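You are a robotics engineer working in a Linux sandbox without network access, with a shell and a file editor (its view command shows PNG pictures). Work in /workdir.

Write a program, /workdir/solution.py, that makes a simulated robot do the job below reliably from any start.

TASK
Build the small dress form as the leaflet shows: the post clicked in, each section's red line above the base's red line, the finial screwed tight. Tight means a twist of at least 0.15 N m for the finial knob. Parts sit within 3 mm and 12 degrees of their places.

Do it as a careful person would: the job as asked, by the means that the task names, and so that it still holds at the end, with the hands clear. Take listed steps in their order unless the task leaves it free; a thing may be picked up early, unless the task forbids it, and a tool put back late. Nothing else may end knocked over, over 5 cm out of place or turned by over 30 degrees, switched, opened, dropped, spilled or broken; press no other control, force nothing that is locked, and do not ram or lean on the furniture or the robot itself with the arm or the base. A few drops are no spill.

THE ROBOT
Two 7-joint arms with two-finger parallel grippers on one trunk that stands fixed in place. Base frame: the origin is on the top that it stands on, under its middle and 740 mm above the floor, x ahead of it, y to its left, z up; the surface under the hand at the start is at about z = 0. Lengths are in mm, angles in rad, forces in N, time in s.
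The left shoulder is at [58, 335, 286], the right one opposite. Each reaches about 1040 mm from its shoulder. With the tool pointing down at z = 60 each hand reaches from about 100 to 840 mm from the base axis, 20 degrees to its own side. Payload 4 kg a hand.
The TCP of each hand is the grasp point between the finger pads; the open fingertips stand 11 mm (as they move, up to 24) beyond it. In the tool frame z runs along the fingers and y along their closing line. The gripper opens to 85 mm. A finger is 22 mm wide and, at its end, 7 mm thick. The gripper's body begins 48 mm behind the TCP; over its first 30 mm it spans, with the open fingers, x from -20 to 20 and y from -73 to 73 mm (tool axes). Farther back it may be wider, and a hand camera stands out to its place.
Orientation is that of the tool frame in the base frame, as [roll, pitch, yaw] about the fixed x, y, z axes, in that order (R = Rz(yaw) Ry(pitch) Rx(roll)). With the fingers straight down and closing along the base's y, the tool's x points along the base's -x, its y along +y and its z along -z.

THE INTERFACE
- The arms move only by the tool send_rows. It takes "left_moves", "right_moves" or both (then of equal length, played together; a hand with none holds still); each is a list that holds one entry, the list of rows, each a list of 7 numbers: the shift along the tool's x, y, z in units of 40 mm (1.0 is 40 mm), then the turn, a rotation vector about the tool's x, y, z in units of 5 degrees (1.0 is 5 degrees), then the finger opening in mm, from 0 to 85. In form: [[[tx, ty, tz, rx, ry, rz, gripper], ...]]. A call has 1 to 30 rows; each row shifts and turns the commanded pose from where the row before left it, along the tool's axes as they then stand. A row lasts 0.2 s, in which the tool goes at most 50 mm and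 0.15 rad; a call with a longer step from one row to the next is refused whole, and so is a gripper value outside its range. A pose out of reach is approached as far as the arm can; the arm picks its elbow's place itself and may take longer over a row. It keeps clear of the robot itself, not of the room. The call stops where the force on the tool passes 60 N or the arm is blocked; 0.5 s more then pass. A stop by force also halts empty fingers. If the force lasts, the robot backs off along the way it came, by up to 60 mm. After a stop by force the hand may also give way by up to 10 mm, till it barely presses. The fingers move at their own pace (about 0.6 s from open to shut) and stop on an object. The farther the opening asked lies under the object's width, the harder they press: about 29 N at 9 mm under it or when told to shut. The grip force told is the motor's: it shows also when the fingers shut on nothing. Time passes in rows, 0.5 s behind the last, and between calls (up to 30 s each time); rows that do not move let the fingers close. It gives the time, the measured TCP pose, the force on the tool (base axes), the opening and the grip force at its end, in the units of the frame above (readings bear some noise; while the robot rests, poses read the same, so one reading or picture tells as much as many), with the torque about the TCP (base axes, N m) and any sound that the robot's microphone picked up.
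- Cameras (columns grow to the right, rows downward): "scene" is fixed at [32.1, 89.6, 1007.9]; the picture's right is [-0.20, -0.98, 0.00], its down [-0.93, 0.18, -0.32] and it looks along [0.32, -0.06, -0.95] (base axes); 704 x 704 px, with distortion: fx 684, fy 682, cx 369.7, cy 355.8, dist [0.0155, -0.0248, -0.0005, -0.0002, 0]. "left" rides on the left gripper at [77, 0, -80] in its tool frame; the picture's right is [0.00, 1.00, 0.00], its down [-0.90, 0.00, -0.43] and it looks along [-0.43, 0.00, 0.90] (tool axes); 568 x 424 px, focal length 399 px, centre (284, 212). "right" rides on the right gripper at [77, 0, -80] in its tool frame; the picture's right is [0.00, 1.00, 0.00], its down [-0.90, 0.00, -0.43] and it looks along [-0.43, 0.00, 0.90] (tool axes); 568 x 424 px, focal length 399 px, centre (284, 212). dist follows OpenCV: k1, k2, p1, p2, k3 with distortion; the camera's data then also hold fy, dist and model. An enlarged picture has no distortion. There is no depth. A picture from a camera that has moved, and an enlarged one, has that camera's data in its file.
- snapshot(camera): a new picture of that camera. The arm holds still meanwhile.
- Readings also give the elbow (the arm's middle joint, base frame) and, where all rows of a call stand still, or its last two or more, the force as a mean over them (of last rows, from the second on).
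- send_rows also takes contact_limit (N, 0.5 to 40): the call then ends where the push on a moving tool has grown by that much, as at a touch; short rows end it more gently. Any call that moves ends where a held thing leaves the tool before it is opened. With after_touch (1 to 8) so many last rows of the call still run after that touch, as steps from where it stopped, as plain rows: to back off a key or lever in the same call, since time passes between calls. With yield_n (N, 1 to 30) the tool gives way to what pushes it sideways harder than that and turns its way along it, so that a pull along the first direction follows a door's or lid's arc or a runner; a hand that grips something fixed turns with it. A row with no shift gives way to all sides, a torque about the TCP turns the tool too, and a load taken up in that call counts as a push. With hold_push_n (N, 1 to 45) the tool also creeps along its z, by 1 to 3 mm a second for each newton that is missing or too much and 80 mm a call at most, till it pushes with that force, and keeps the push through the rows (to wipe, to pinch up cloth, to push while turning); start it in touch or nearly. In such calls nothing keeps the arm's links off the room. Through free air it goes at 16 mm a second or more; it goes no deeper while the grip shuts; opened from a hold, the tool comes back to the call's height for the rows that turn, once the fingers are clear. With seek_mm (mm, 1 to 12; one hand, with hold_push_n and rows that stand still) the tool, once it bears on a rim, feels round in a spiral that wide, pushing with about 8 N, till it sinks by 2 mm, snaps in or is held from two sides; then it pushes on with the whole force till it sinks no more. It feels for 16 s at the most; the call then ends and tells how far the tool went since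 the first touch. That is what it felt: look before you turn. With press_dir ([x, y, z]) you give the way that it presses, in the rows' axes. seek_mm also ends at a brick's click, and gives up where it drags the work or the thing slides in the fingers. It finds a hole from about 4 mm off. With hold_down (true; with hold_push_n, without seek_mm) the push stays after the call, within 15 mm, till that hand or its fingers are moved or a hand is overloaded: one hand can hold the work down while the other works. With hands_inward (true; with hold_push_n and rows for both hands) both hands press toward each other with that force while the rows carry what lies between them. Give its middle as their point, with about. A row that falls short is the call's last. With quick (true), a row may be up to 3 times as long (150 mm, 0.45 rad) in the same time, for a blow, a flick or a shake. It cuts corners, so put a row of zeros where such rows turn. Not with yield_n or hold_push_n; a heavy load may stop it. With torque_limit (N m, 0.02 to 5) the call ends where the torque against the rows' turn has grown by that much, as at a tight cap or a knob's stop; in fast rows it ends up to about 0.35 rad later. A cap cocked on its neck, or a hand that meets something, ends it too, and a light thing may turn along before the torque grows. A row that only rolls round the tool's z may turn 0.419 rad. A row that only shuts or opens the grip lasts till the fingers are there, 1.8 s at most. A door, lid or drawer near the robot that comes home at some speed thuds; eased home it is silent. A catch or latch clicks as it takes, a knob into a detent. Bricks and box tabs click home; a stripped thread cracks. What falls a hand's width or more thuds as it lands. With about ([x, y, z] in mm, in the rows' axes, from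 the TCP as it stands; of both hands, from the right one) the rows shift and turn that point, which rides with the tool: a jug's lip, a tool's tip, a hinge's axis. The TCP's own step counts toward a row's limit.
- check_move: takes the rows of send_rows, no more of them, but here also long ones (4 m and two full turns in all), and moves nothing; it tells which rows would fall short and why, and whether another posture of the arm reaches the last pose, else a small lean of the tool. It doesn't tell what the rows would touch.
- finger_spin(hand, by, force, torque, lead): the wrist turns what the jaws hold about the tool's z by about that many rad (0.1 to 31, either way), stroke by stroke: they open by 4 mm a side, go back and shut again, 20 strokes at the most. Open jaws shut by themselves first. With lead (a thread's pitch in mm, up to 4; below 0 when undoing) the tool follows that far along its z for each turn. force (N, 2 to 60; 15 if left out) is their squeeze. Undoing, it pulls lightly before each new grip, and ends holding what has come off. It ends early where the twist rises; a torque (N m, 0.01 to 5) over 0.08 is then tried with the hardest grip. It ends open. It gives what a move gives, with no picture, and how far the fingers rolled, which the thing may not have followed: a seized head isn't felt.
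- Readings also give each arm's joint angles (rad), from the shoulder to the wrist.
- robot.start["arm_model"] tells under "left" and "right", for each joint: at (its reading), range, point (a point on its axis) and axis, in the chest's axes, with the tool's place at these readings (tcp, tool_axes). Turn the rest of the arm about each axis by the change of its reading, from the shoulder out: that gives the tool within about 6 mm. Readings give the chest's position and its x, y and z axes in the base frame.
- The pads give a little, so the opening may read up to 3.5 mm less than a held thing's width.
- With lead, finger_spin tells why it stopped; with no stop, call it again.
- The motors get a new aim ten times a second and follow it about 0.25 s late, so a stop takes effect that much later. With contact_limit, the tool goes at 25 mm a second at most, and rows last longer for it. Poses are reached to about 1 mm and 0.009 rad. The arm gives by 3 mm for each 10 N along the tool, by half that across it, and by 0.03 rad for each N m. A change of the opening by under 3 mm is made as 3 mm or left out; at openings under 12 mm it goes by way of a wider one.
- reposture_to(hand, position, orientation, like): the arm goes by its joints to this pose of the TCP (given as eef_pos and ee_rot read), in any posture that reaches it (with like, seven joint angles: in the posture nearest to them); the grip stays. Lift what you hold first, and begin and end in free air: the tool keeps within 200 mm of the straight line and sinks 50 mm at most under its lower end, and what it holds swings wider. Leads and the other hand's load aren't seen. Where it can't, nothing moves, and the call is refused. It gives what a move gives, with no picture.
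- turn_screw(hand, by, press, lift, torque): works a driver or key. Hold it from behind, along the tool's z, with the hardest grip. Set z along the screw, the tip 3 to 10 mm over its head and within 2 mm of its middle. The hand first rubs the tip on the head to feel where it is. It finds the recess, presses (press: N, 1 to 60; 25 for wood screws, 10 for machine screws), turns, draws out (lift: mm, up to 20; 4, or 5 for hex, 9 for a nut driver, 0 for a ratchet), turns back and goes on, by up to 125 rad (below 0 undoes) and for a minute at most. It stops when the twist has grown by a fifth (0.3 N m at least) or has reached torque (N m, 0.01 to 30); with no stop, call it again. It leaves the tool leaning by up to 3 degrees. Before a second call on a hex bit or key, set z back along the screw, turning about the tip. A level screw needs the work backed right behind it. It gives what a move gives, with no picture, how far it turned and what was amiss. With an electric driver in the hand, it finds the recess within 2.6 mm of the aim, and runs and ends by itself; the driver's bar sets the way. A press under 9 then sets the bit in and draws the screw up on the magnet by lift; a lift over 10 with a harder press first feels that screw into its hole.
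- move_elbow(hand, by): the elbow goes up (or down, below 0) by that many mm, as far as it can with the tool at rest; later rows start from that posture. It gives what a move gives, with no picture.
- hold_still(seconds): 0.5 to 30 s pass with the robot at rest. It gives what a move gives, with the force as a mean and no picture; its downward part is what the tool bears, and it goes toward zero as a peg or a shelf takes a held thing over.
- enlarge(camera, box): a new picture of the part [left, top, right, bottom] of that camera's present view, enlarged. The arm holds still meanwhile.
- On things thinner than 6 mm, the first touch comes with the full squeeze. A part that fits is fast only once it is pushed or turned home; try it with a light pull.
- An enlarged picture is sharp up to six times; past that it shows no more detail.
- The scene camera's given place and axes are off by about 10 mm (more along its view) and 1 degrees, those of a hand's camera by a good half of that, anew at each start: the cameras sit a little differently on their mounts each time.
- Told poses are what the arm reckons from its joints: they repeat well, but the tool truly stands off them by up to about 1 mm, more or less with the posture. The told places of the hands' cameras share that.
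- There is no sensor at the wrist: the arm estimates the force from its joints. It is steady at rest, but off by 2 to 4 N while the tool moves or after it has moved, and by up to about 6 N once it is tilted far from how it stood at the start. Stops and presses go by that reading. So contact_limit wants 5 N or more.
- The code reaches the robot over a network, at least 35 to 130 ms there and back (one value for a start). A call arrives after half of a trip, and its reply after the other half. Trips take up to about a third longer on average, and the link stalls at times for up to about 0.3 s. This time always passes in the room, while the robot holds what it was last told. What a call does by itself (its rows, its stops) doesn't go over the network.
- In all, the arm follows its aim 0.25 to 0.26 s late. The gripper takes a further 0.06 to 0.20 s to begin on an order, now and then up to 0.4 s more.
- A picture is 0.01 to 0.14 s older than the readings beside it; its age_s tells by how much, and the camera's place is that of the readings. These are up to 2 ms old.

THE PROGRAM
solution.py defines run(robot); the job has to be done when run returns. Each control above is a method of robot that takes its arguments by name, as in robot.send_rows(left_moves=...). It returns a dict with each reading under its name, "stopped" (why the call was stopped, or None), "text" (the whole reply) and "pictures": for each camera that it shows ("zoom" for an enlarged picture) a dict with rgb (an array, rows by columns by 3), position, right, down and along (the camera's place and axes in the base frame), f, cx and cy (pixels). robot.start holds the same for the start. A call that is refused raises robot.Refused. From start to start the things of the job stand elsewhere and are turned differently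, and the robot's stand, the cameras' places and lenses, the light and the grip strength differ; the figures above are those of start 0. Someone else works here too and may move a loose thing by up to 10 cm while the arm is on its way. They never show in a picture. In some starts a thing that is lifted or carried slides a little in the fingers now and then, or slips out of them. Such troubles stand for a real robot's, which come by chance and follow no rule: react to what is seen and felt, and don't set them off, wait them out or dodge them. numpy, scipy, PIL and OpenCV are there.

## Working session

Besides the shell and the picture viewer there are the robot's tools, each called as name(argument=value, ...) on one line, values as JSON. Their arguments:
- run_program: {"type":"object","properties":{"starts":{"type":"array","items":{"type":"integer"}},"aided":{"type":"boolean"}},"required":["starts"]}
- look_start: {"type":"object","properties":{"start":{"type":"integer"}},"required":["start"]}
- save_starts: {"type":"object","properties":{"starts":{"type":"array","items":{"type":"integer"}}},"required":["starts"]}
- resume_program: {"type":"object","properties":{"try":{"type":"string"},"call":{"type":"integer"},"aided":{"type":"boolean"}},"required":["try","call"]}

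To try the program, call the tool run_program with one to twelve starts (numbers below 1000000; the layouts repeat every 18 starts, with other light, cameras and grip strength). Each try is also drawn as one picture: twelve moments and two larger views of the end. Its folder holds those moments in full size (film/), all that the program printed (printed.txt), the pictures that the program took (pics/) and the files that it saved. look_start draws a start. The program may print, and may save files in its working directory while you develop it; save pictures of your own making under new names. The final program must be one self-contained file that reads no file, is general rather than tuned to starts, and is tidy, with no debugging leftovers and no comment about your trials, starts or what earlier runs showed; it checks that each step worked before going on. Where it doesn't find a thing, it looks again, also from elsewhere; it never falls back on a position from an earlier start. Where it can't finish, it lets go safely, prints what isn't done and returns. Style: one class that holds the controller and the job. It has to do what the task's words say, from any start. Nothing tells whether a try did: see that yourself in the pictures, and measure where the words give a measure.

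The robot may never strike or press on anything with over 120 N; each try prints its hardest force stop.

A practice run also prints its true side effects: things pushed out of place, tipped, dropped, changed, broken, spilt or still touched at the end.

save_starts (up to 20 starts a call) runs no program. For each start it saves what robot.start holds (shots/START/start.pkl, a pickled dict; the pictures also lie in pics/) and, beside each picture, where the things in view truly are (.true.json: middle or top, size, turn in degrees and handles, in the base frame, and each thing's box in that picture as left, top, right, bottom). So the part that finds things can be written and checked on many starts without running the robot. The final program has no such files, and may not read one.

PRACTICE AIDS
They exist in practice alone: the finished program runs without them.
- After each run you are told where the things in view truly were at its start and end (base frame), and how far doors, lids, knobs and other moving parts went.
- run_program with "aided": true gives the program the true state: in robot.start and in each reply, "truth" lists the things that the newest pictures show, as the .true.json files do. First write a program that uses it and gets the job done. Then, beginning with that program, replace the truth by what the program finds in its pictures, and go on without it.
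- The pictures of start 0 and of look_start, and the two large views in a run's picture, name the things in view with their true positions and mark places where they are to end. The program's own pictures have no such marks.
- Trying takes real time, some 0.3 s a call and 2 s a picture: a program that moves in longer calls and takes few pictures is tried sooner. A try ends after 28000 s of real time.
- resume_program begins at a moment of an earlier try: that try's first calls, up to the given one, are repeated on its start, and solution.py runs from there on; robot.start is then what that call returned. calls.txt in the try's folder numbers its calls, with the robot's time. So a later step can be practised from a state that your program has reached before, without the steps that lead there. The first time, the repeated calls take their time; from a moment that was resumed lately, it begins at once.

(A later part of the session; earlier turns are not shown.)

```bash
cd /workdir && sed -n 1,290p e_job.py
```

```text
    def close_up(self, hand, name, pose):
        shape = SHAPES[name]
        return self.picture(hand, carry(pose, shape.middle), 1.15 * shape.span + 8)

    def stereo(self, hand, point, radius):
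        """Two pictures of a place, from either side of where the hand stands."""
        start, shots = self.aim[hand], []
        for side in (-20, 20):
            self.glide(hand, start @ frame(at=(0, side, 0)), 14)
            shots.append(self.picture(hand, point, radius))
        return shots

    def watch(self, hand, point, radius):
        """Two pictures of a place, from directions far apart that neither the other arm nor its fingers block."""
        ways = np.array(list(itertools.product(range(0, 360, 20), (-40, -25), (320, 430), (0, 90, 180, 270))))
        goals = np.array([self.view(point, *way[:3]) @ LENS @ spun(way[3]) @ inv(LENS) for way in ways])
        eyes = (goals @ LENS)[:, :3, 3]
        gaps = cKDTree(self.arm_points(OTHER[hand])).query(np.linspace(point, eyes, 25)[5:])[0].min(0)
        bearings, sights, first, shots = unit(eyes[:, :2] - point[:2]), unit(eyes - point), None, []
        blind = np.maximum(45 - gaps, 0) / 5 + ways[:, 2] / 100
        if self.held:
            blind += 20 * np.maximum(np.abs(sights @ self.aim[self.held.hand][:3, 1]) - 0.55, 0)
        alike = 12 * (bearings @ bearings.T) ** 4 + np.interp(sights @ sights.T, (0.8, 0.97, 0.98), (0, 30, 1000))
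        for _ in range(2):
            cost, q = self.rate_poses(hand, goals)
            cost += blind[:, None]
            pairing = alike[first] if shots else (alike + cost.min(1)).min(1)
            first = self.travel(hand, goals, cost + pairing[:, None], q)
            if first is None:
                raise Mishap("there is no view of it")
            shots.append(self.look(hand, point, radius))
        return shots

    def measure(self, name, pose, shots, doubt, covers=()):
        """Fits a part's pose to pictures, starting `doubt` mm or so from it."""
        swing = min(15, 70 * doubt / SHAPES[name].span)
        reaches = [reach for reach in (12, 8, 5, 3, 2, 1.5, 1, 1) if reach <= 2 * doubt]
        return fit(name, pose, shots, (doubt, doubt, doubt, swing, swing, 1.5 * doubt), reaches, covers)

    # Planning

    def seat(self, name):
        """Where a part sits in the finished form."""
        stack = sum(SHAPES[part].height for part in ORDER[1:ORDER.index(name)])
        return self.poses["base"] @ lift(SOCKET_FLOOR + COLLAR * (name != "post") + stack)

    def entry(self, name):
        """How far over its seat a part is clear of what it goes into or onto."""
        return (SOCKET_RIM if name == "post" else SOCKET_FLOOR + SHAPES["post"].height) - self.seat(name)[2, 3]

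    def rate_grips(self, hand, name, choice, places, rise, taking, caution=0):
        """Costs and postures for each grip at each place, to take the part up there or to put it down."""
        routes = np.array([[[lift(rise) @ tool, lift(rise / 2) @ tool, tool, tool @ lift(-BACK_OFF)]
                            for tool in places @ grip.pose] for grip in choice])
        return self.rate(hand, self.obstacles(hand, name), routes[:, :, ::-1] if taking else routes,
                         [(grip.width, grip.gape) for grip in choice], caution)

    def crossing(self, hand, tools):
        """What it costs that the wrist stands on the other arm's side, from where that arm has to watch."""
        return 8 * np.maximum(SIDE[hand] * tools[:, 1, 2] - 0.2, 0)

    def free_places(self, name, near):
        """For some free spots, the nearest first: the poses in which a part may be let go there, and which fit."""
        shape, tree = SHAPES[name], self.obstacles("left", name)
        size = int(2 * (shape.radii.max() + 10) / CELL)
        flat = ndimage.maximum_filter(self.floor, size) == ndimage.minimum_filter(self.floor, size)
        cells = np.argwhere((flat & (self.sightings.sum(0) > 0))[::8, ::8]) * 8
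        spots = np.column_stack([cells * CELL + GRID, self.floor[tuple(cells.T)]])
        spots = spots[(np.abs(spots[:, :2] - (340, 0)) < (180, 450)).all(1)]
        spots = spots[tree.query(spots + 20 * UP)[0] > np.clip(shape.span + 25, 50, 80)]
        chosen = []
        for spot in spots[np.argsort(norm(spots - near, axis=1))]:
            if len(chosen) < 10 and all(norm(spot - other[:3, 3]) > 100 for other in chosen):
                chosen.append(frame(at=spot))
        places = np.reshape(chosen, (-1, 1, 4, 4)) @ layings(name)[0]
        return places, self.hand_gap(tree, lift(6) @ places, part_balls(name)) > 10

    def plan(self, name, choice, shunned):
        """The next leg for a part, if any: hand, grip, and where to set it down for a new grip (None: onto the form).

        It weighs all chains of grips and resting places, and rates a grip at a spot once the best chain uses it.
        """
        pose, (lying, states, risks, tilted) = self.poses[name], layings(name)
        holds, (places, fits) = list(itertools.product(HANDS, range(len(choice)))), self.free_places(name, pose[:3, 3])
        effort = np.array([2 + choice[i].cost + 2 * shunned.count((hand, i)) for hand, i in holds])
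        take, put = (np.hstack([self.rate_grips(hand, name, choice, place @ SYMMETRY[name], *manner)[0].min((1, 2))
                                for hand in HANDS])
                     for place, *manner in ((pose, 60, True), (self.seat(name), self.entry(name) + HOVER, False, 3)))
        put[[choice[i].pose[2, 2] > (-0.99 if name == "finial" else 0) for _, i in holds]] = np.inf
        put += [self.crossing(hand, self.seat(name) @ SYMMETRY[name] @ choice[i].pose).min() for hand, i in holds]
        low = np.array([[(carry(lying @ grip.pose, balls[:, :3])[..., 2] - balls[:, 3]).min(1) < 1
                         for balls in (hand_balls(round(grip.width)), hand_balls(round(grip.gape)))]
                        for grip in choice]).any(1)
        table = np.where(np.tile(low, (2, 1))[:, None] | ~fits | self.begun(name, pose), np.inf, 0)
        unrated = np.ones((*table.shape[:2], 1))
        firsts, detours = np.unique(states, return_index=True)[1], norm((places - pose)[..., :3, 3], axis=2) / 400
        for attempt in range(400):
            laying = table + unrated * (0.6 + attempt / 50)
            lifting, finish = np.where(tilted, np.inf, laying), put + effort
            for _ in range(3):
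                by_state = np.minimum.reduceat((lifting + finish[:, None, None]).min(0), firsts, axis=1)
                onward = by_state[:, states] + risks + detours
                finish = np.minimum(put, (laying + onward).min((1, 2), initial=np.inf)) + effort
            first = hold = np.argmin(take + finish)
            if np.isinf(take[first] + finish[first]):
                break
            stops, links = [], []
            while finish[hold] < put[hold] + effort[hold]:
                spot, k = np.unravel_index(np.argmin(laying[hold] + onward), onward.shape)
                links.append((hold, spot))
                hold = np.argmin(lifting[:, spot, states == states[k]].min(1) + finish)
                links.append((hold, spot))
                stops.append(places[spot, k])
            links = [link for link in links if unrated[link]]
            if not links:
                return *holds[first], stops[0] if stops else None
            for hold, spot in links:
                (hand, i), some = holds[hold], np.isfinite(table[hold, spot])
                if unrated[hold, spot]:
                    (cost,), _ = self.rate_grips(hand, name, [choice[i]], places[spot, some], 60, False, 3)
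                    table[hold, spot, some] = cost.min(1)
                unrated[hold, spot] = 0
        return None

    # Handling

    def nudge(self, hand, goal, stride, limit):
        """Glides on through a passing rise of force, but not against a lasting one; tells whether it got there."""
        if self.glide(hand, goal, stride, contact_limit=limit):
            return True
        self.glide(hand, frame(at=3 * unit(self.aim[hand][:3, 3] - goal[:3, 3])) @ self.aim[hand], 3)
        return self.glide(hand, goal, stride, contact_limit=limit)

    def approach(self, hand, name, grip, pose):
        """Puts the open fingers round a part, looking at it again on the way in; tells its pose."""
        shape, covers = SHAPES[name], self.covers(name) if self.begun(name, pose) else []
        shots = self.stereo(hand, carry(pose, shape.middle), 1.15 * shape.span + 12)
        for back, doubt in ((30, 4), (0, 2), (0, 1.5)):
            pose, score = self.measure(name, pose, shots, doubt, covers)
            if score < 0.3 or norm(carry(pose, shape.middle) - carry(self.poses[name], shape.middle)) > 12:
                raise Mishap("it is no longer where it was")
            if back and not self.glide(hand, pose @ grip.pose @ lift(-BACK_OFF), 14):
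                raise Mishap("it is out of reach")
            goal = pose @ grip.pose @ lift(-back)
            if not self.nudge(hand, goal, 5, 10):
                if back or norm((self.aim[hand] - goal)[:3, 3]) > 5:
                    raise Mishap("something is in the fingers' way")
                self.glide(hand, self.aim[hand] @ lift(-3), 3)
                return lift(2) @ pose
            if doubt > 1.5:
                shots.append(self.close_up(hand, name, pose))
                if self.measure(name, pose, shots[-1:], 2, covers)[1] < 0.25:
                    raise Mishap("it is no longer where it was")
        return pose

    def take(self, hand, name, grip, target, rise):
        """Goes to a part, in a posture from which the way to the target is short, and closes the fingers on it."""
        poses = self.poses[name] @ SYMMETRY[name]
        (cost,), (q,) = self.rate_grips(hand, name, [grip], poses, 60, True)
        strain, later = self.rate_grips(hand, name, [grip], target @ SYMMETRY[name], rise, False)
        cost += (strain.ravel() + 0.5 * np.abs(q[:, :, None] - later.reshape(-1, 7)).sum(3)).min(2)
        self.busy = hand
        self.jaws(hand, grip.gape)
        way = self.travel(hand, poses @ grip.pose @ lift(-BACK_OFF), cost, q)
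        if way is None:
            raise Mishap("the way to it is barred")
        pose = self.approach(hand, name, grip, poses[way])
        width = self.jaws(hand, 0)
        if name == "post" and abs(width + grip.width - 2 * sum(BAR[:2])) < 3:
            pose = pose @ spun(90)
        elif not -4 < grip.width - width < min(9, grip.width / 3):
            raise Mishap("the fingers did not close on it")
        if name in SECTIONS:
            self.jaws(hand, width - EASE)
        self.held = SimpleNamespace(hand=hand, name=name, grip=grip, width=width, origin=pose,
                                    pose=inv(self.aim[hand]) @ pose)
        del self.poses[name]

    def carried(self):
        return self.aim[self.held.hand] @ self.held.pose

    def hold_in(self, shots):
        """Measures how the held part sits between the pads, where it may have slid or swung."""
        held, tool = self.held, self.aim[self.held.hand]
        tips = [spun(angle) @ frame(at=(0, held.width / 2 + 3, tip_reach(held.width))) for angle in (0, 180)]

        def slid(x, z, angle):
            start = frame(at=(x, 0, z)) @ spun(angle, (0, 1, 0)) @ held.pose
            return self.measure(held.name, tool @ start, shots, 4, [("finger", inv(start) @ tip) for tip in tips])

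        pose, score = slid(0, 0, 0)
        if score < 0.7:
            fits = [slid(x, z, angle) for x, z in ((0, 0), (-8, 0), (8, 0), (0, 8), (0, -8)) for angle in (-12, 0, 12)]
            pose, score = max([(pose, score + 0.03), *fits], key=lambda result: result[1])
        if score < 0.22:
            raise Mishap("it does not sit in the fingers as it should")
        held.pose = inv(tool) @ pose

    def check_hold(self):
        """Looks at the held part with the same hand's camera, which tells the larger slides if enough of it shows."""
        shots = [self.close_up(self.held.hand, self.held.name, self.carried())]
        if 0 < self.measure(self.held.name, self.carried(), shots, 2)[1] < 0.4:
            self.hold_in(shots)

    def hoist(self, least=0):
        """Raises the held part by at least so much, and off the form if it is on it."""
        held = self.held
        rise = max(least, self.at_form(held.name, self.carried(), 25) * (self.entry(held.name) + HOVER - self.height()))
        self.glide(held.hand, lift(rise) @ self.aim[held.hand], 10)

    def bring(self, places, rise, costs=0.0):
        """Carries the held part to `rise` over the easiest of the places, and tells which that is."""
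        held = self.held
        grip = SimpleNamespace(pose=inv(held.pose), width=held.grip.width, gape=held.grip.gape)
        for spare, caution in ((1.5, 0), (8, -2)):
            raised = lift(spare) @ places
            (cost,), (q,) = self.rate_grips(held.hand, held.name, [grip], raised, rise - spare, False, caution)
            way = self.travel(held.hand, lift(rise) @ places @ grip.pose, cost + np.reshape(costs, (-1, 1)), q)
            if way is not None:
                return places[way]
        raise Mishap("the way on is barred")

    def in_reach(self, place, rise):
        """Whether the arm, in the posture it has, can lower the held part from `rise` onto a place and stay clear.

        With a joint at its end, the arm would swing its elbow of its own accord.
        """
        hand, body = self.held.hand, hand_balls(0)[hand_balls(0)[:, 2] < -100]
        (low, high), tree, q = self.links[hand]["range"].T, self.obstacles(hand), self.joints(hand)[None]
        for height in np.linspace(rise, 2, 5):
            tool = lift(height) @ place @ inv(self.held.pose)
            q, fits = self.solve(hand, q, tool[None], 8)
            gap = min(self.arm_gap(hand, tree, q)[0], self.hand_gap(tree, tool, body))
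            if not fits[0] or np.minimum(q - low, high - q).min() < 0.015 or gap < -5:
                return False
        return True

    def steer(self, pose, stride, limit):
        """Moves the held part straight to a pose; tells whether it got there without touching."""
        return self.nudge(self.held.hand, pose @ inv(self.held.pose), stride, limit)

    def release(self, pose):
        """Lets go of the held part, which is taken to be in this pose."""
        held = self.held
        self.poses[held.name], self.held = pose, None
        self.withdraw(held.hand, held.grip.gape)

    def withdraw(self, hand, gape):
        """Opens the fingers and takes them off what is near: straight back, or also upward where that is clearer."""
        self.jaws(hand, gape)
        ways = np.array([(BACK_OFF, 0), (BACK_OFF, 30), (50, 0), (50, 50), (30, 90), (0, 180)])
        ends = np.array([lift(up) @ self.aim[hand] @ lift(-back) for back, up in ways])
        gaps = self.hand_gap(self.obstacles(hand), np.linspace(self.aim[hand], ends, 12), hand_balls(round(gape)))
        best = np.argmax(np.minimum(gaps[-1], 10) + 2 * np.minimum(gaps.min(0), 0) - np.arange(len(ways)))
        if gaps[0, best] < 60 and gaps[-1, best] > min(gaps[0, best], 0):
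            self.glide(hand, ends[best], 12)

    def set_down(self, place):
        """Lowers the held part onto a place on the table or a board, and lets go."""
        if self.steer(lift(5) @ place, 5, 8):
            self.steer(lift(-5) @ place, 0.8, 5)
        self.release(place)

    def put_back(self):
        """Sets the held part down on a free spot, upright if it can be, or else where it came from."""
        held = self.held
        self.park(OTHER[held.hand])
        self.hoist()
        with contextlib.suppress(Mishap):
            self.check_hold()
        places, fits = (values[:5] for values in self.free_places(held.name, self.carried()[:3, 3]))
        places = np.vstack([[held.origin], places[fits]])
        back = np.inf if self.begun(held.name, held.origin) else 0
        costs = np.hstack([back, (2 * fits + layings(held.name)[2])[fits]])
        steep = (places @ inv(held.pose))[:, 2, 2] < -0.1
        self.set_down(self.bring(places[steep], 60, costs[steep]))

    def shove(self, name):
        """Pushes a part that lies where no hand can grip it toward open ground, with the shut fingers."""
        pose, tree = self.poses[name], self.obstacles("left", name)
        skin, routes, costs = carry(pose, SHAPES[name].skin), [], []
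        middle, low = skin.mean(0), skin[:, 2].min()
        for heading in ROUND[::2, :3, 0]:
            push, behind = frame(at=70 * heading), middle + heading * (((skin - middle) @ heading).min() - 20)
            ends = [frame(at=distance * heading + 6 * UP) @ pose for distance in (20, 50)]
            room = np.minimum(self.hand_gap(tree, np.array(ends), part_balls(name)), 80).sum()
            cost = norm(ends[1][:2, 3] - (340, 0)) / 40 - room / 10 + 3 * self.chance.random()
            for height, yaw, lean in itertools.product((4, 9, 13, 18), range(0, 360, 45), (0, 30, 50, 65)):
                if height < np.ptp(skin[:, 2]):
```

```bash
cd /workdir && sed -n 291,545p e_job.py; cat z_run.py
```

```text
                    tool = leaning(yaw, lean, (*behind[:2], low + height)) @ lift(-tip_reach(0))
                    routes.append([tool @ lift(-BACK_OFF), tool, push @ tool, push @ tool @ lift(-BACK_OFF)])
                    costs.append(cost + height / 10 + lean / 30)
        routes = np.array(routes)
        costs = np.where(self.hand_gap(cKDTree(skin), routes[:, 1], hand_balls(0)) > 1, costs, np.inf)
        rated = {hand: self.rate(hand, self.obstacles(hand, name), routes[None], [[0]]) for hand in HANDS}
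        self.busy = hand = min(HANDS, key=lambda hand: (rated[hand][0][0] + costs[:, None]).min())
        self.jaws(hand, 0)
        way = self.travel(hand, routes[:, 0], rated[hand][0][0] + costs[:, None], rated[hand][1][0])
        if way is not None:
            if self.nudge(hand, routes[way, 1], 5, 8):
                self.nudge(hand, routes[way, 2], 4, 8)
            self.glide(hand, self.aim[hand] @ lift(-BACK_OFF), 12)

    # The steps of the leaflet

    def height(self):
        """How far the held part is over its seat."""
        return (self.carried() - self.seat(self.held.name))[2, 3]

    def lower(self, height, stride, limit):
        """Moves the held part straight down to a height over its seat; tells whether it is there."""
        if self.height() > height:
            self.steer(lift(height - self.height()) @ self.carried(), stride, limit)
        return self.height() < height + 1

    def press(self, force, **options):
        """Pushes the held part straight down."""
        hand = self.held.hand
        self.rest(hand, 3, hold_push_n=force, press_dir=(-self.aim[hand][2, :3]).tolist(), **options)
        self.aim[hand] = frame(self.aim[hand][:3, :3], self.state[hand + "_eef_pos"])

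    def seek(self, force):
        """Feels round for the way in; tells whether the part is still in line, as a small one may swing in the grip."""
        self.press(force, seek_mm=3)
        if self.held.name in KINDS[-1]:
            self.check_hold()
        return self.begun(self.held.name, self.carried())

    def watch_foot(self, hand, name, pose):
        shape = SHAPES[name]
        return self.watch(hand, carry(pose, UP * min(shape.height / 4, 15)), min(2.4 * shape.span, 75))

    def follow_form(self, anchor, shots):
        """Corrects the form's place by pictures of its base or its post; tells whether it stands about where it did."""
        pose = self.poses[anchor]
        slack = (4, 4, 1, 0.05, 0.05, 0.3)
        found, score = fit(anchor, pose, shots, slack, (8, 5, 3, 2, 1.5, 1, 1), self.covers(anchor))
        if score > 0.35:
            self.place("base", found @ inv(pose) @ self.poses["base"])
        return score > 0.35

    def hover(self):
        """Carries the held part to over the form, turned in the way that suits the arm best."""
        held = self.held
        seats = self.seat(held.name) @ SYMMETRY[held.name]
        seat = self.bring(seats, self.entry(held.name) + HOVER, self.crossing(held.hand, seats @ inv(held.pose)))
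        held.turned = inv(seats[0]) @ seat

    def line_up(self):
        """Brings the held part to just over its entry, by what the free hand's camera shows of it and of the form."""
        held = self.held
        anchor, entry = "base" if held.name == "post" else "post", self.entry(held.name)
        for _ in range(5):
            shots = self.watch_foot(OTHER[held.hand], held.name, lift(-10) @ self.carried())
            if not self.follow_form(anchor, shots):
                raise Mishap(f"the {anchor} is no longer where it was")
            self.hold_in(shots)
            seat, rise = self.seat(held.name) @ held.turned, entry + HOVER
            near = shift(held.name, self.carried(), lift(rise) @ seat) < 7
            self.park(OTHER[held.hand])
            if self.in_reach(seat, rise):
                self.steer(lift(rise) @ seat, 5, 10)
            if not self.in_reach(seat, rise):
                self.hover()
            elif near:
                return self.lower(entry + 3, 3, 8)
        raise Mishap("it cannot be lined up")

    def click_post(self):
        """Feels the held post into the base and pushes until it clicks; tells whether it did."""
        self.clicked = False
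        if not self.lower(6, 1.5, 7):
            self.seek(15)
        for force in (30, 42):
            if self.height() < 10 and not self.clicked:
                self.press(force)
        return self.clicked

    def thread(self):
        """Lowers the held part over the post until it rests on its seat; tells whether it did."""
        hand, engaged = self.held.hand, max(2, self.entry(self.held.name) - STUD - 4)
        for _ in range(4):
            if self.lower(engaged, 1.5, 6) and self.lower(5, 4, 12):
                self.glide(hand, lift(-3 - self.height()) @ self.aim[hand], 1, contact_limit=7)
                return True
            if not self.seek(8):
                break
        return False

    def spin(self, hand, by, torque):
        reply = self.note(self.robot.finger_spin(hand=hand, by=by, force=15, lead=1.0, torque=torque))
        return "rose to the torque" in reply["text"]

    def screw(self):
        """Sets the held finial on the stud and turns it until it is tight; tells whether it found the stud."""
        held = self.held
        self.lower(2, 0.7, 5)
        if self.height() > 8.5 and not (self.seek(8) and self.height() < 8.5):
            return False
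        self.held = None
        self.tight = any(self.spin(held.hand, 25, 0.21) for _ in range(5))
        self.spin(held.hand, 3, 0.3)
        return True

    def mount(self):
        """Puts the held part on the form and lets go of it."""
        held = self.held
        step = {"post": self.click_post, "finial": self.screw}.get(held.name, self.thread)
        if not (self.begun(held.name, held.origin) and step()):
            self.hoist(60)
            self.check_hold()
            self.hover()
            for _ in range(3):
                self.line_up()
                if step():
                    break
                self.hoist()
            else:
                raise Mishap("it does not go into its place")
        self.held = held
        self.release(self.seat(held.name))

    def at_form(self, name, pose, distance):
        return norm((pose - self.seat(name))[:2, 3]) < distance

    def begun(self, name, pose):
        """Whether a part in this pose is on the form, however loosely."""
        return self.at_form(name, pose, 8) and pose[2, 2] > 0.9 and (pose - self.seat(name))[2, 3] > -5

    def done(self, name):
        off = inv(self.seat(name)) @ self.poses[name]
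        return (self.begun(name, self.poses[name]) and off[2, 3] < 3 and (name not in SECTIONS or off[0, 0] > 0.985)
                and {"post": self.clicked, "finial": self.tight}.get(name, True))

    def locate(self, name):
        """Looks for a part that was last at the form, on its seat or caught on the stud; tells whether it is there."""
        self.park(self.busy)
        self.last_seen = self.poses.pop(name, self.last_seen)
        for height in (0, self.entry(name) - STUD)[:self.at_form(name, self.last_seen, 200) * (1 + (name in SECTIONS))]:
            self.poses[name] = start = lift(height) @ self.seat(name)
            shots = self.watch_foot(OTHER[self.busy], name, start)
            for guess in (start, lift(5) @ start, *(start @ spun(angle) for angle in (-20, 20) if height)):
                pose, score = self.measure(name, guess, shots, 4, self.covers(name))
                if (score > (0.33 if name in SECTIONS else 0.48) and self.begun(name, pose)
                        and (name == "post" or score > 0.6 or coloured(name, pose, shots))):
                    self.poses[name] = pose
                    return True
            del self.poses[name]
        return False

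    def recover(self, name):
        """Empties the hand, gets it clear, and finds the base and the part anew."""
        if self.held:
            self.put_back()
        else:
            self.withdraw(self.busy, self.opening[self.busy] or 45)
        self.park(OTHER[self.busy])
        middle = carry(self.poses["base"], 20 * UP)
        if not (self.follow_form("base", self.watch(self.busy, middle, 90)) or self.search(["base"], middle)):
            raise Mishap("the base is nowhere to be seen")
        if not (self.locate(name) or self.search([name], self.last_seen[:3, 3])):
            raise Mishap("it is nowhere to be seen")

    def advance(self, name, shunned):
        """Takes a part one leg on: onto the form, or to a place on the table where it gets a new grip."""
        for hand in HANDS:
            self.park(hand)
        for spare in (24 if name in SECTIONS else 18, 9):
            leg = self.plan(name, grips(name, spare), shunned)
            if leg:
                break
        else:
            if not self.begun(name, self.poses[name]):
                self.shove(name)
            raise Mishap("no hand can grip it where it lies")
        hand, choice, place = leg
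        shunned.append((hand, choice))
        if place is None:
            self.take(hand, name, grips(name, spare)[choice], self.seat(name), self.entry(name) + HOVER)
            self.mount()
            if not self.locate(name):
                raise Mishap("it is not seen on the form")
            return
        self.take(hand, name, grips(name, spare)[choice], place, 60)
        self.hoist(60)
        self.check_hold()
        place = self.bring(place @ SYMMETRY[name], 60)
        self.check_hold()
        if not self.in_reach(place, 60):
            place = self.bring(place @ SYMMETRY[name], 60)
        self.set_down(place)
        shunned.pop()
        if place[2, 2] < 0.99 and not self.search([name], place[:3, 3]):
            raise Mishap("it is nowhere to be seen")

    def install(self, name):
        """Works at a part until it is seen to be in its place."""
        self.current, shunned, mishaps, astray = name, [], [], name not in self.poses
        for _ in range(40):
            try:
                if astray:
                    self.recover(name)
                else:
                    self.advance(name, shunned)
                astray = False
            except (Mishap, self.robot.Refused) as mishap:
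                mishaps.append(str(mishap))
                if mishaps.count(mishaps[-1]) > 7:
                    raise Unfinished(f"{name}: {mishap}") from None
                print(f"{name}: {mishap}; trying again")
                astray = True
            if not astray and self.done(name):
                self.poses[name] = self.seat(name)
                self.built.append(name)
                return
        raise Unfinished(f"the {name} would not go on")

    def let_go(self):
        """Frees the hand that holds a part: on a free spot, or else on whatever lies right under it."""
        with contextlib.suppress(Mishap, self.robot.Refused):
            self.put_back()
        if self.held:
            with contextlib.suppress(Mishap):
                self.steer(lift(-self.carried()[2, 3] - 50) @ self.carried(), 4, 6)
                self.release(self.carried())

    def build(self):
        """Does the job, or as much of it as can be done, and leaves the hands empty and clear."""
        try:
            self.get_bearings()
            for name in ORDER:
                self.install(name)
            print("The dress form is built.")
        except Exception as error:
            print(f"Stopped ({error}). Not in place: {', '.join(self.loose())}.")
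            if self.held:
                self.let_go()
        for hand in HANDS:
            self.park(hand)


def run(robot):
    DressFormBuilder(robot).build()
```

run_program(starts=[93,94,95,96,97,98,99,100,101,102,103,104], aided=false)

```text
start 93: the program ran to its end; ended at 1919 s after 794 calls; force stops 0; side effects: none; picture: runs/069_start93/film.png
truly, at the start (base frame, mm): dress form base middle [221.0, -95.0, 14.0], turned 166.0 degrees; hip section middle [214.0, 280.0, 32.0], turned -2.0 degrees; waist section middle [316.0, 118.0, 32.0], turned -99.0 degrees; bust section middle [201.0, 90.0, 30.0], turned -25.0 degrees; shoulder section middle [351.0, 247.0, 33.0], turned 17.0 degrees; neck disc middle [211.0, -306.0, 14.0], turned 145.0 degrees; form post middle [275.0, -344.0, 27.0], turned 1.0 degrees; finial knob middle [171.0, -444.0, 22.0], turned 145.0 degrees; dress form leaflet middle [484.0, -108.0, 133.0], turned -88.0 degrees; torso parts board middle [252.0, 160.0, 5.0], turned -90.0 degrees; post parts board middle [230.0, -345.0, 14.0], turned -89.0 degrees
truly, at the end (base frame, mm): dress form base middle [221.0, -95.0, 14.0], turned 166.0 degrees; hip section middle [221.0, -97.0, 77.0], turned 162.0 degrees; waist section middle [221.0, -95.0, 122.0], turned 161.0 degrees; bust section middle [222.0, -92.0, 165.0], turned 165.0 degrees; shoulder section middle [221.0, -95.0, 210.0], turned 164.0 degrees; neck disc middle [221.0, -95.0, 239.0], turned 136.0 degrees; form post middle [221.0, -95.0, 132.0], turned -16.0 degrees; finial knob middle [221.0, -95.0, 261.0], turned 131.0 degrees; blue sample shorts middle [250.0, 443.0, 31.0], its own corners (two of the hem, then the upper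 outer ends) [[208.0, 403.0, 1.0], [335.0, 431.0, 2.0], [300.0, 480.0, 2.0], [164.0, 490.0, 1.0]], the middle of its top edge [253.0, 551.0, 4.0], 23% lying open; post parts board middle [230.0, -345.0, 14.0], turned -89.0 degrees
waist: it slipped out of the fingers; trying again
The dress form is built.

start 94: the program ran to its end; ended at 2345 s after 1045 calls; force stops 0; side effects: none; picture: runs/069_start94/film.png
truly, at the start (base frame, mm): dress form base middle [356.0, -33.0, 14.0], turned -102.0 degrees; hip section middle [204.0, 288.0, 32.0], turned 80.0 degrees; waist section middle [369.0, 165.0, 32.0], turned -99.0 degrees; bust section middle [194.0, 169.0, 29.0], turned -178.0 degrees; shoulder section middle [402.0, 292.0, 33.0], turned -7.0 degrees; form post middle [321.0, -329.0, 27.0], turned -10.0 degrees; finial knob middle [452.0, -384.0, 14.0], turned 23.0 degrees; dress form leaflet middle [568.0, -55.0, 133.0], turned -89.0 degrees; torso parts board middle [308.0, 227.0, 5.0], turned -84.0 degrees; post parts board middle [277.0, -322.0, 14.0], turned -100.0 degrees; blue sample shorts middle [300.0, 493.0, 31.0], its own corners (two of the hem, then the upper outer ends) [[258.0, 453.0, 1.0], [385.0, 481.0, 2.0], [350.0, 530.0, 2.0], [214.0, 540.0, 1.0]], the middle of its top edge [303.0, 601.0, 4.0], 23% lying open
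truly, at the end (base frame, mm): dress form base middle [356.0, -33.0, 14.0], turned -102.0 degrees; hip section middle [358.0, -33.0, 77.0], turned -105.0 degrees; waist section middle [356.0, -33.0, 122.0], turned -104.0 degrees; bust section middle [354.0, -32.0, 165.0], turned -102.0 degrees; shoulder section middle [356.0, -33.0, 210.0], turned -102.0 degrees; neck disc middle [356.0, -33.0, 239.0], turned -56.0 degrees; form post middle [356.0, -33.0, 132.0], turned 76.0 degrees; finial knob middle [356.0, -33.0, 261.0], turned 45.0 degrees; blue sample shorts middle [300.0, 493.0, 31.0], its own corners (two of the hem, then the upper outer ends) [[258.0, 453.0, 1.0], [385.0, 481.0, 2.0], [350.0, 530.0, 2.0], [214.0, 540.0, 1.0]], the middle of its top edge [303.0, 601.0, 4.0], 23% lying open
waist: it slipped out of the fingers; trying again
waist: it slipped out of the fingers; trying again
waist: it slipped out of the fingers; trying again
waist: it is no longer where it was; trying again
The dress form is built.

start 95: the program ran to its end; ended at 1932 s after 789 calls; force stops 0; side effects: none; picture: runs/069_start95/film.png
truly, at the start (base frame, mm): dress form base middle [198.0, -42.0, 14.0], turned -164.0 degrees; hip section middle [228.0, 337.0, 32.0], turned 61.0 degrees; waist section middle [289.0, 147.0, 32.0], turned -50.0 degrees; bust section middle [182.0, 150.0, 30.0], turned 75.0 degrees; shoulder section middle [376.0, 286.0, 31.0], turned -153.0 degrees; neck disc middle [171.0, -382.0, 11.0], turned 93.0 degrees; form post middle [328.0, -333.0, 27.0], turned -6.0 degrees; finial knob middle [198.0, -320.0, 22.0], turned 26.0 degrees; dress form leaflet middle [518.0, -33.0, 133.0], turned -90.0 degrees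; post parts board middle [283.0, -329.0, 14.0], turned -96.0 degrees; torso parts board middle [252.0, 210.0, 5.0], turned -90.0 degrees
truly, at the end (base frame, mm): dress form base middle [198.0, -42.0, 14.0], turned -163.0 degrees; hip section middle [198.0, -44.0, 77.0], turned -166.0 degrees; waist section middle [198.0, -43.0, 122.0], turned -166.0 degrees; bust section middle [197.0, -40.0, 165.0], turned -165.0 degrees; shoulder section middle [198.0, -42.0, 210.0], turned -165.0 degrees; neck disc middle [198.0, -43.0, 239.0], turned -146.0 degrees; form post middle [198.0, -42.0, 132.0], turned 14.0 degrees; finial knob middle [198.0, -42.0, 261.0], turned 169.0 degrees; blue sample shorts middle [249.0, 493.0, 31.0], its own corners (two of the hem, then the upper outer ends) [[208.0, 453.0, 1.0], [335.0, 481.0, 2.0], [299.0, 530.0, 2.0], [164.0, 540.0, 1.0]], the middle of its top edge [253.0, 601.0, 4.0], 23% lying open; post parts board middle [283.0, -329.0, 14.0], turned -96.0 degrees
waist: it is no longer where it was; trying again
finial: it slipped out of the fingers; trying again
The dress form is built.

start 96: the program ran to its end; ended at 1581 s after 676 calls; force stops 0; side effects: none; picture: runs/069_start96/film.png
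truly, at the start (base frame, mm): dress form base middle [370.0, 59.0, 14.0], turned -98.0 degrees; hip section middle [304.0, 314.0, 32.0], turned -101.0 degrees; waist section middle [402.0, 251.0, 32.0], turned 24.0 degrees; bust section middle [210.0, 267.0, 26.0], turned -114.0 degrees; shoulder section middle [462.0, 372.0, 31.0], turned 4.0 degrees; neck disc middle [452.0, -65.0, 12.0], turned -66.0 degrees; form post middle [411.0, -199.0, 27.0], turned 9.0 degrees; finial knob middle [289.0, -325.0, 22.0], turned 85.0 degrees; dress form leaflet middle [609.0, 70.0, 133.0], turned -87.0 degrees; post parts board middle [366.0, -206.0, 14.0], turned -81.0 degrees; torso parts board middle [340.0, 298.0, 5.0], turned -90.0 degrees; blue sample shorts middle [349.0, 593.0, 31.0], its own corners (two of the hem, then the upper outer ends) [[308.0, 553.0, 1.0], [435.0, 581.0, 2.0], [399.0, 630.0, 2.0], [264.0, 640.0, 1.0]], the middle of its top edge [353.0, 701.0, 4.0], 23% lying open
truly, at the end (base frame, mm): dress form base middle [370.0, 59.0, 14.0], turned -98.0 degrees; hip section middle [371.0, 59.0, 77.0], turned -100.0 degrees; waist section middle [370.0, 59.0, 122.0], turned -103.0 degrees; bust section middle [367.0, 60.0, 165.0], turned -101.0 degrees; shoulder section middle [370.0, 59.0, 210.0], turned -101.0 degrees; neck disc middle [370.0, 59.0, 239.0], turned -84.0 degrees; form post middle [370.0, 59.0, 132.0], turned 80.0 degrees; finial knob middle [370.0, 59.0, 261.0], turned 133.0 degrees; blue sample shorts middle [349.0, 593.0, 31.0], its own corners (two of the hem, then the upper outer ends) [[308.0, 553.0, 1.0], [435.0, 581.0, 2.0], [399.0, 630.0, 2.0], [264.0, 640.0, 1.0]], the middle of its top edge [353.0, 701.0, 4.0],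 23% lying open
waist: it is no longer where it was; trying again
The dress form is built.

start 97: the program ran to its end; ended at 1974 s after 860 calls; force stops 0; side effects: none; picture: runs/069_start97/film.png
truly, at the start (base frame, mm): dress form base middle [319.0, 8.0, 14.0], turned -97.0 degrees; hip section middle [334.0, 249.0, 32.0], turned 84.0 degrees; waist section middle [426.0, 202.0, 29.0], turned 98.0 degrees; bust section middle [166.0, 201.0, 26.0], turned -19.0 degrees; shoulder section middle [340.0, 358.0, 33.0], turned 97.0 degrees; neck disc middle [299.0, -209.0, 14.0], turned -74.0 degrees; form post middle [347.0, -240.0, 27.0], turned 0.0 degrees; finial knob middle [149.0, -182.0, 13.0], turned 113.0 degrees; dress form leaflet middle [562.0, 10.0, 133.0], turned -90.0 degrees; torso parts board middle [302.0, 260.0, 5.0], turned -90.0 degrees; post parts board middle [302.0, -240.0, 14.0], turned -90.0 degrees; blue sample shorts middle [300.0, 543.0, 31.0], its own corners (two of the hem, then the upper outer ends) [[258.0, 503.0, 1.0], [385.0, 531.0, 2.0], [350.0, 580.0, 2.0], [214.0, 590.0, 1.0]], the middle of its top edge [303.0, 651.0, 4.0], 23% lying open
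truly, at the end (base frame, mm): dress form base middle [319.0, 8.0, 14.0], turned -97.0 degrees; hip section middle [320.0, 7.0, 77.0], turned -100.0 degrees; waist section middle [319.0, 8.0, 122.0], turned -100.0 degrees; bust section middle [317.0, 8.0, 165.0], turned -100.0 degrees; shoulder section middle [319.0, 8.0, 210.0], turned -99.0 degrees; neck disc middle [319.0, 8.0, 239.0], turned 6.0 degrees; form post middle [319.0, 8.0, 132.0], turned -100.0 degrees; finial knob middle [319.0, 8.0, 261.0], turned -133.0 degrees; blue sample shorts middle [300.0, 543.0, 31.0], its own corners (two of the hem, then the upper outer ends) [[258.0, 503.0, 1.0], [385.0, 531.0, 2.0], [350.0, 580.0, 2.0], [214.0, 590.0, 1.0]], the middle of its top edge [303.0, 651.0, 4.0], 23% lying open
waist: it slipped out of the fingers; trying again
waist: it slipped out of the fingers; trying again
shoulder: it is no longer where it was; trying again
The dress form is built.

start 98: the program ran to its end; ended at 1553 s after 642 calls; force stops 0; side effects: none; picture: runs/069_start98/film.png
truly, at the start (base frame, mm): dress form base middle [215.0, 55.0, 14.0], turned 165.0 degrees; hip section middle [187.0, 439.0, 32.0], turned -38.0 degrees; waist section middle [332.0, 260.0, 32.0], turned 20.0 degrees; bust section middle [200.0, 261.0, 30.0], turned -29.0 degrees; shoulder section middle [410.0, 388.0, 24.0], turned 141.0 degrees; neck disc middle [218.0, -160.0, 14.0], turned -104.0 degrees; form post middle [297.0, -190.0, 27.0], turned 0.0 degrees; finial knob middle [158.0, -173.0, 22.0], turned -118.0 degrees; dress form leaflet middle [514.0, 76.0, 133.0], turned -89.0 degrees; blue sample shorts middle [250.0, 593.0, 31.0], its own corners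 (two of the hem, then the upper outer ends) [[208.0, 553.0, 1.0], [335.0, 581.0, 2.0], [300.0, 630.0, 2.0], [164.0, 640.0, 1.0]], the middle of its top edge [253.0, 701.0, 4.0], 23% lying open; post parts board middle [252.0, -190.0, 14.0], turned -90.0 degrees; torso parts board middle [256.0, 329.0, 5.0], turned -94.0 degrees
truly, at the end (base frame, mm): dress form base middle [215.0, 55.0, 14.0], turned 166.0 degrees; hip section middle [215.0, 54.0, 77.0], turned 164.0 degrees; waist section middle [214.0, 55.0, 122.0], turned 163.0 degrees; bust section middle [215.0, 57.0, 165.0], turned 163.0 degrees; shoulder section middle [215.0, 55.0, 210.0], turned 164.0 degrees; neck disc middle [215.0, 54.0, 239.0], turned -26.0 degrees; form post middle [215.0, 55.0, 132.0], turned -16.0 degrees; finial knob middle [215.0, 55.0, 261.0], turned -65.0 degrees; blue sample shorts middle [250.0, 593.0, 31.0], its own corners (two of the hem, then the upper outer ends) [[208.0, 553.0, 1.0], [335.0, 581.0, 2.0], [300.0, 630.0, 2.0], [164.0, 640.0, 1.0]], the middle of its top edge [253.0, 701.0, 4.0], 23% lying open; torso parts board middle [256.0, 329.0, 5.0], turned -94.0 degrees
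The dress form is built.

start 99: the program ran to its end; ended at 1479 s after 598 calls; force stops 0; side effects: none; picture: runs/069_start99/film.png
truly, at the start (base frame, mm): dress form base middle [317.0, -36.0, 14.0], turned 66.0 degrees; hip section middle [298.0, 323.0, 32.0], turned 49.0 degrees; waist section middle [455.0, 166.0, 32.0], turned -75.0 degrees; bust section middle [259.0, 199.0, 29.0], turned 172.0 degrees; shoulder section middle [516.0, 298.0, 29.0], turned 83.0 degrees; neck disc middle [284.0, -214.0, 14.0], turned -64.0 degrees; form post middle [425.0, -297.0, 27.0], turned 1.0 degrees; finial knob middle [349.0, -391.0, 22.0], turned 94.0 degrees; dress form leaflet middle [612.0, -40.0, 133.0], turned -90.0 degrees; post parts board middle [380.0, -298.0, 14.0], turned -89.0 degrees; torso parts board middle [379.0, 218.0, 5.0], turned -94.0 degrees; blue sample shorts middle [349.0, 493.0, 31.0], its own corners (two of the hem, then the upper outer ends) [[308.0, 453.0, 1.0], [435.0, 481.0, 2.0], [399.0, 530.0, 2.0], [264.0, 540.0, 1.0]], the middle of its top edge [353.0, 601.0, 4.0], 23% lying open
truly, at the end (base frame, mm): dress form base middle [317.0, -36.0, 14.0], turned 66.0 degrees; hip section middle [316.0, -35.0, 77.0], turned 65.0 degrees; waist section middle [318.0, -36.0, 122.0], turned 63.0 degrees; bust section middle [320.0, -37.0, 165.0], turned 65.0 degrees; shoulder section middle [318.0, -36.0, 210.0], turned 65.0 degrees; neck disc middle [318.0, -36.0, 239.0], turned -102.0 degrees; form post middle [317.0, -36.0, 132.0], turned -116.0 degrees; finial knob middle [317.0, -36.0, 261.0], turned -27.0 degrees; blue sample shorts middle [349.0, 493.0, 31.0], its own corners (two of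 the hem, then the upper outer ends) [[308.0, 453.0, 1.0], [435.0, 481.0, 2.0], [399.0, 530.0, 2.0], [264.0, 540.0, 1.0]], the middle of its top edge [353.0, 601.0, 4.0], 23% lying open
The dress form is built.

start 100: the program ran to its end; ended at 1772 s after 740 calls; force stops 0; side effects: none; picture: runs/069_start100/film.png
truly, at the start (base frame, mm): dress form base middle [405.0, -90.0, 14.0], turned -94.0 degrees; hip section middle [237.0, 234.0, 32.0], turned 40.0 degrees; waist section middle [403.0, 173.0, 32.0], turned 5.0 degrees; bust section middle [252.0, 144.0, 30.0], turned -171.0 degrees; shoulder section middle [441.0, 278.0, 33.0], turned -178.0 degrees; neck disc middle [259.0, -249.0, 14.0], turned -21.0 degrees; form post middle [385.0, -370.0, 27.0], turned -3.0 degrees; finial knob middle [566.0, -430.0, 14.0], turned -13.0 degrees; dress form leaflet middle [607.0, -59.0, 133.0], turned -89.0 degrees; torso parts board middle [346.0, 191.0, 5.0], turned -84.0 degrees; post parts board middle [340.0, -368.0, 14.0], turned -93.0 degrees; blue sample shorts middle [349.0, 443.0, 31.0], its own corners (two of the hem, then the upper outer ends) [[308.0, 403.0, 1.0], [435.0, 431.0, 2.0], [400.0, 480.0, 2.0], [264.0, 490.0, 1.0]], the middle of its top edge [353.0, 551.0, 4.0], 23% lying open
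truly, at the end (base frame, mm): dress form base middle [405.0, -90.0, 14.0], turned -94.0 degrees; hip section middle [407.0, -90.0, 77.0], turned -98.0 degrees; waist section middle [405.0, -90.0, 122.0], turned -97.0 degrees; bust section middle [403.0, -89.0, 165.0], turned -96.0 degrees; shoulder section middle [406.0, -90.0, 210.0], turned -96.0 degrees; neck disc middle [406.0, -90.0, 239.0], turned -118.0 degrees; form post middle [405.0, -90.0, 132.0], turned 84.0 degrees; finial knob middle [405.0, -90.0, 261.0], turned -41.0 degrees; blue sample shorts middle [349.0, 443.0, 31.0], its own corners (two of the hem, then the upper outer ends) [[308.0, 403.0, 1.0], [435.0, 431.0, 2.0], [400.0, 480.0, 2.0], [264.0, 490.0, 1.0]], the middle of its top edge [353.0, 551.0, 4.0], 23% lying open; post parts board middle [340.0, -368.0, 14.0], turned -93.0 degrees
shoulder: it slipped out of the fingers; trying again
disc: it slipped out of the fingers; trying again
The dress form is built.

start 101: the program ran to its end; ended at 1486 s after 617 calls; force stops 0; side effects: none; picture: runs/069_start101/film.png
truly, at the start (base frame, mm): dress form base middle [351.0, -42.0, 14.0], turned -11.0 degrees; hip section middle [254.0, 334.0, 32.0], turned -136.0 degrees; waist section middle [302.0, 178.0, 32.0], turned -135.0 degrees; bust section middle [197.0, 178.0, 27.0], turned 80.0 degrees; shoulder section middle [458.0, 262.0, 30.0], turned -105.0 degrees; neck disc middle [219.0, -388.0, 14.0], turned 72.0 degrees; form post middle [330.0, -331.0, 27.0], turned -19.0 degrees; finial knob middle [235.0, -248.0, 22.0], turned 58.0 degrees; dress form leaflet middle [562.0, -40.0, 133.0], turned -90.0 degrees; torso parts board middle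 [324.0, 219.0, 5.0], turned -97.0 degrees; post parts board middle [287.0, -316.0, 14.0], turned -109.0 degrees
truly, at the end (base frame, mm): dress form base middle [351.0, -42.0, 14.0], turned -11.0 degrees; hip section middle [352.0, -41.0, 77.0], turned -15.0 degrees; waist section middle [351.0, -42.0, 122.0], turned -12.0 degrees; bust section middle [351.0, -45.0, 165.0], turned -14.0 degrees; shoulder section middle [351.0, -42.0, 210.0], turned -12.0 degrees; neck disc middle [351.0, -43.0, 239.0], turned 117.0 degrees; form post middle [351.0, -42.0, 132.0], turned 168.0 degrees; finial knob middle [351.0, -42.0, 261.0], turned 137.0 degrees; blue sample shorts middle [300.0, 493.0, 31.0], its own corners (two of the hem, then the upper outer ends) [[258.0, 453.0, 1.0], [385.0, 481.0, 2.0], [350.0, 530.0, 2.0], [214.0, 540.0, 1.0]], the middle of its top edge [303.0, 601.0, 4.0], 23% lying open
The dress form is built.

start 102: the program ran to its end; ended at 1637 s after 681 calls; force stops 0; side effects: none; picture: runs/069_start102/film.png
truly, at the start (base frame, mm): dress form base middle [310.0, -34.0, 14.0], turned 12.0 degrees; hip section middle [197.0, 296.0, 32.0], turned 5.0 degrees; waist section middle [373.0, 175.0, 32.0], turned 178.0 degrees; bust section middle [323.0, 313.0, 30.0], turned 74.0 degrees; shoulder section middle [436.0, 305.0, 30.0], turned 33.0 degrees; neck disc middle [271.0, -417.0, 14.0], turned 112.0 degrees; form post middle [325.0, -315.0, 27.0], turned -2.0 degrees; finial knob middle [221.0, -202.0, 22.0], turned -95.0 degrees; dress form leaflet middle [550.0, -42.0, 133.0], turned -87.0 degrees; torso parts board middle [302.0, 210.0, 5.0], turned -90.0 degrees; post parts board middle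 [280.0, -313.0, 14.0], turned -92.0 degrees; blue sample shorts middle [300.0, 493.0, 31.0], its own corners (two of the hem, then the upper outer ends) [[258.0, 453.0, 1.0], [385.0, 481.0, 2.0], [350.0, 530.0, 2.0], [214.0, 540.0, 1.0]], the middle of its top edge [303.0, 601.0, 4.0], 23% lying open
truly, at the end (base frame, mm): dress form base middle [310.0, -34.0, 14.0], turned 12.0 degrees; hip section middle [310.0, -33.0, 77.0], turned 9.0 degrees; waist section middle [310.0, -35.0, 122.0], turned 9.0 degrees; bust section middle [310.0, -37.0, 165.0], turned 9.0 degrees; shoulder section middle [310.0, -34.0, 210.0], turned 9.0 degrees; neck disc middle [310.0, -34.0, 239.0], turned -82.0 degrees; finial knob middle [310.0, -34.0, 261.0], turned -79.0 degrees; blue sample shorts middle [300.0, 493.0, 31.0], its own corners (two of the hem, then the upper outer ends) [[258.0, 453.0, 1.0], [385.0, 481.0, 2.0], [350.0, 530.0, 2.0], [214.0, 540.0, 1.0]], the middle of its top edge [303.0, 601.0, 4.0], 23% lying open
shoulder: it is no longer where it was; trying again
The dress form is built.

start 103: the program ran to its end; ended at 1516 s after 651 calls; force stops 0; side effects: none; picture: runs/069_start103/film.png
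truly, at the start (base frame, mm): dress form base middle [255.0, 12.0, 14.0], turned -104.0 degrees; hip section middle [256.0, 220.0, 32.0], turned 70.0 degrees; waist section middle [351.0, 213.0, 32.0], turned 172.0 degrees; bust section middle [124.0, 204.0, 27.0], turned 66.0 degrees; shoulder section middle [338.0, 383.0, 33.0], turned -143.0 degrees; neck disc middle [163.0, -277.0, 14.0], turned -153.0 degrees; form post middle [293.0, -249.0, 27.0], turned -3.0 degrees; finial knob middle [342.0, -205.0, 22.0], turned -68.0 degrees; dress form leaflet middle [504.0, -69.0, 133.0], turned -89.0 degrees; post parts board middle [248.0, -246.0, 14.0], turned -93.0 degrees; torso parts board middle [252.0, 260.0, 5.0], turned -90.0 degrees; blue sample shorts middle [249.0, 543.0, 31.0], its own corners (two of the hem, then the upper outer ends) [[208.0, 503.0, 1.0], [335.0, 531.0, 2.0], [299.0, 580.0, 2.0], [164.0, 590.0, 1.0]], the middle of its top edge [253.0, 651.0, 4.0], 23% lying open
truly, at the end (base frame, mm): dress form base middle [255.0, 12.0, 14.0], turned -104.0 degrees; hip section middle [256.0, 11.0, 77.0], turned -106.0 degrees; waist section middle [255.0, 12.0, 122.0], turned -106.0 degrees; bust section middle [252.0, 12.0, 165.0], turned -103.0 degrees; shoulder section middle [254.0, 11.0, 210.0], turned -106.0 degrees; neck disc middle [254.0, 11.0, 239.0], turned -164.0 degrees; finial knob middle [255.0, 12.0, 261.0], turned -116.0 degrees; blue sample shorts middle [249.0, 543.0, 31.0], its own corners (two of the hem, then the upper outer ends) [[208.0, 503.0, 1.0], [335.0, 531.0, 2.0], [299.0, 580.0, 2.0], [164.0, 590.0, 1.0]], the middle of its top edge [253.0, 651.0, 4.0], 23% lying open
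The dress form is built.

start 104: the program ran to its end; ended at 1817 s after 769 calls; force stops 0; side effects: none; picture: runs/069_start104/film.png
truly, at the start (base frame, mm): dress form base middle [353.0, -133.0, 14.0], turned -17.0 degrees; hip section middle [427.0, 158.0, 32.0], turned 17.0 degrees; waist section middle [269.0, 115.0, 32.0], turned -170.0 degrees; bust section middle [319.0, 210.0, 30.0], turned 166.0 degrees; shoulder section middle [459.0, 252.0, 32.0], turned -173.0 degrees; neck disc middle [248.0, -347.0, 14.0], turned 108.0 degrees; form post middle [390.0, -387.0, 27.0], turned 3.0 degrees; finial knob middle [259.0, -474.0, 22.0], turned 165.0 degrees; torso parts board middle [340.0, 128.0, 5.0], turned -92.0 degrees; post parts board middle [345.0, -389.0, 14.0], turned -87.0 degrees; dress form leaflet middle [605.0, -136.0, 133.0], turned -90.0 degrees; blue sample shorts middle [349.0, 393.0, 31.0], its own corners (two of the hem, then the upper outer ends) [[308.0, 353.0, 1.0], [435.0, 381.0, 2.0], [400.0, 430.0, 2.0], [264.0, 440.0, 1.0]], the middle of its top edge [353.0, 501.0, 4.0], 23% lying open
truly, at the end (base frame, mm): dress form base middle [354.0, -133.0, 14.0], turned -17.0 degrees; hip section middle [354.0, -132.0, 77.0], turned -22.0 degrees; waist section middle [353.0, -133.0, 122.0], turned -20.0 degrees; bust section middle [353.0, -136.0, 165.0], turned -20.0 degrees; shoulder section middle [353.0, -133.0, 210.0], turned -15.0 degrees; neck disc middle [354.0, -133.0, 239.0], turned 7.0 degrees; finial knob middle [354.0, -133.0, 261.0], turned -132.0 degrees; blue sample shorts middle [349.0, 393.0, 31.0], its own corners (two of the hem, then the upper outer ends) [[308.0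, 353.0, 1.0], [435.0, 381.0, 2.0], [400.0, 430.0, 2.0], [264.0, 440.0, 1.0]], the middle of its top edge [353.0, 501.0, 4.0], 23% lying open; post parts board middle [345.0, -389.0, 14.0], turned -87.0 degrees
finial: it slipped out of the fingers; trying again
finial: it slipped out of the fingers; trying again
The dress form is built.
```

```bash
cd /workdir && cmp solution.py bak69/solution.py && echo same && ls runs/069_start93 runs/069_start93/film && for d in runs/069_start*; do echo "$d: $(grep -ci 'leant' $d/calls.txt) $(tail -1 $d/printed.txt)"; done; tail -5 runs/069_start94/calls.txt | cut -c1-250
```

```text
same
runs/069_start93:
calls.txt
film
film.png
pics
printed.txt
solution.py

runs/069_start93/film:
00_0s.png
01_55s.png
02_110s.png
03_169s.png
04_268s.png
05_417s.png
06_644s.png
07_838s.png
08_1040s.png
09_1219s.png
10_1503s.png
11_1919s.png
runs/069_start100: 0 The dress form is built.
runs/069_start101: 0 The dress form is built.
runs/069_start102: 0 The dress form is built.
runs/069_start103: 0 The dress form is built.
runs/069_start104: 0 The dress form is built.
runs/069_start93: 0 The dress form is built.
runs/069_start94: 0 The dress form is built.
runs/069_start95: 0 The dress form is built.
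runs/069_start96: 0 The dress form is built.
runs/069_start97: 0 The dress form is built.
runs/069_start98: 0 The dress form is built.
runs/069_start99: 0 The dress form is built.
1041 2333.4 s reposture_to
1042 2337.4 s reposture_to
1043 2337.5 s enlarge
1044 2342.0 s reposture_to
1045 2345.0 s reposture_to
```

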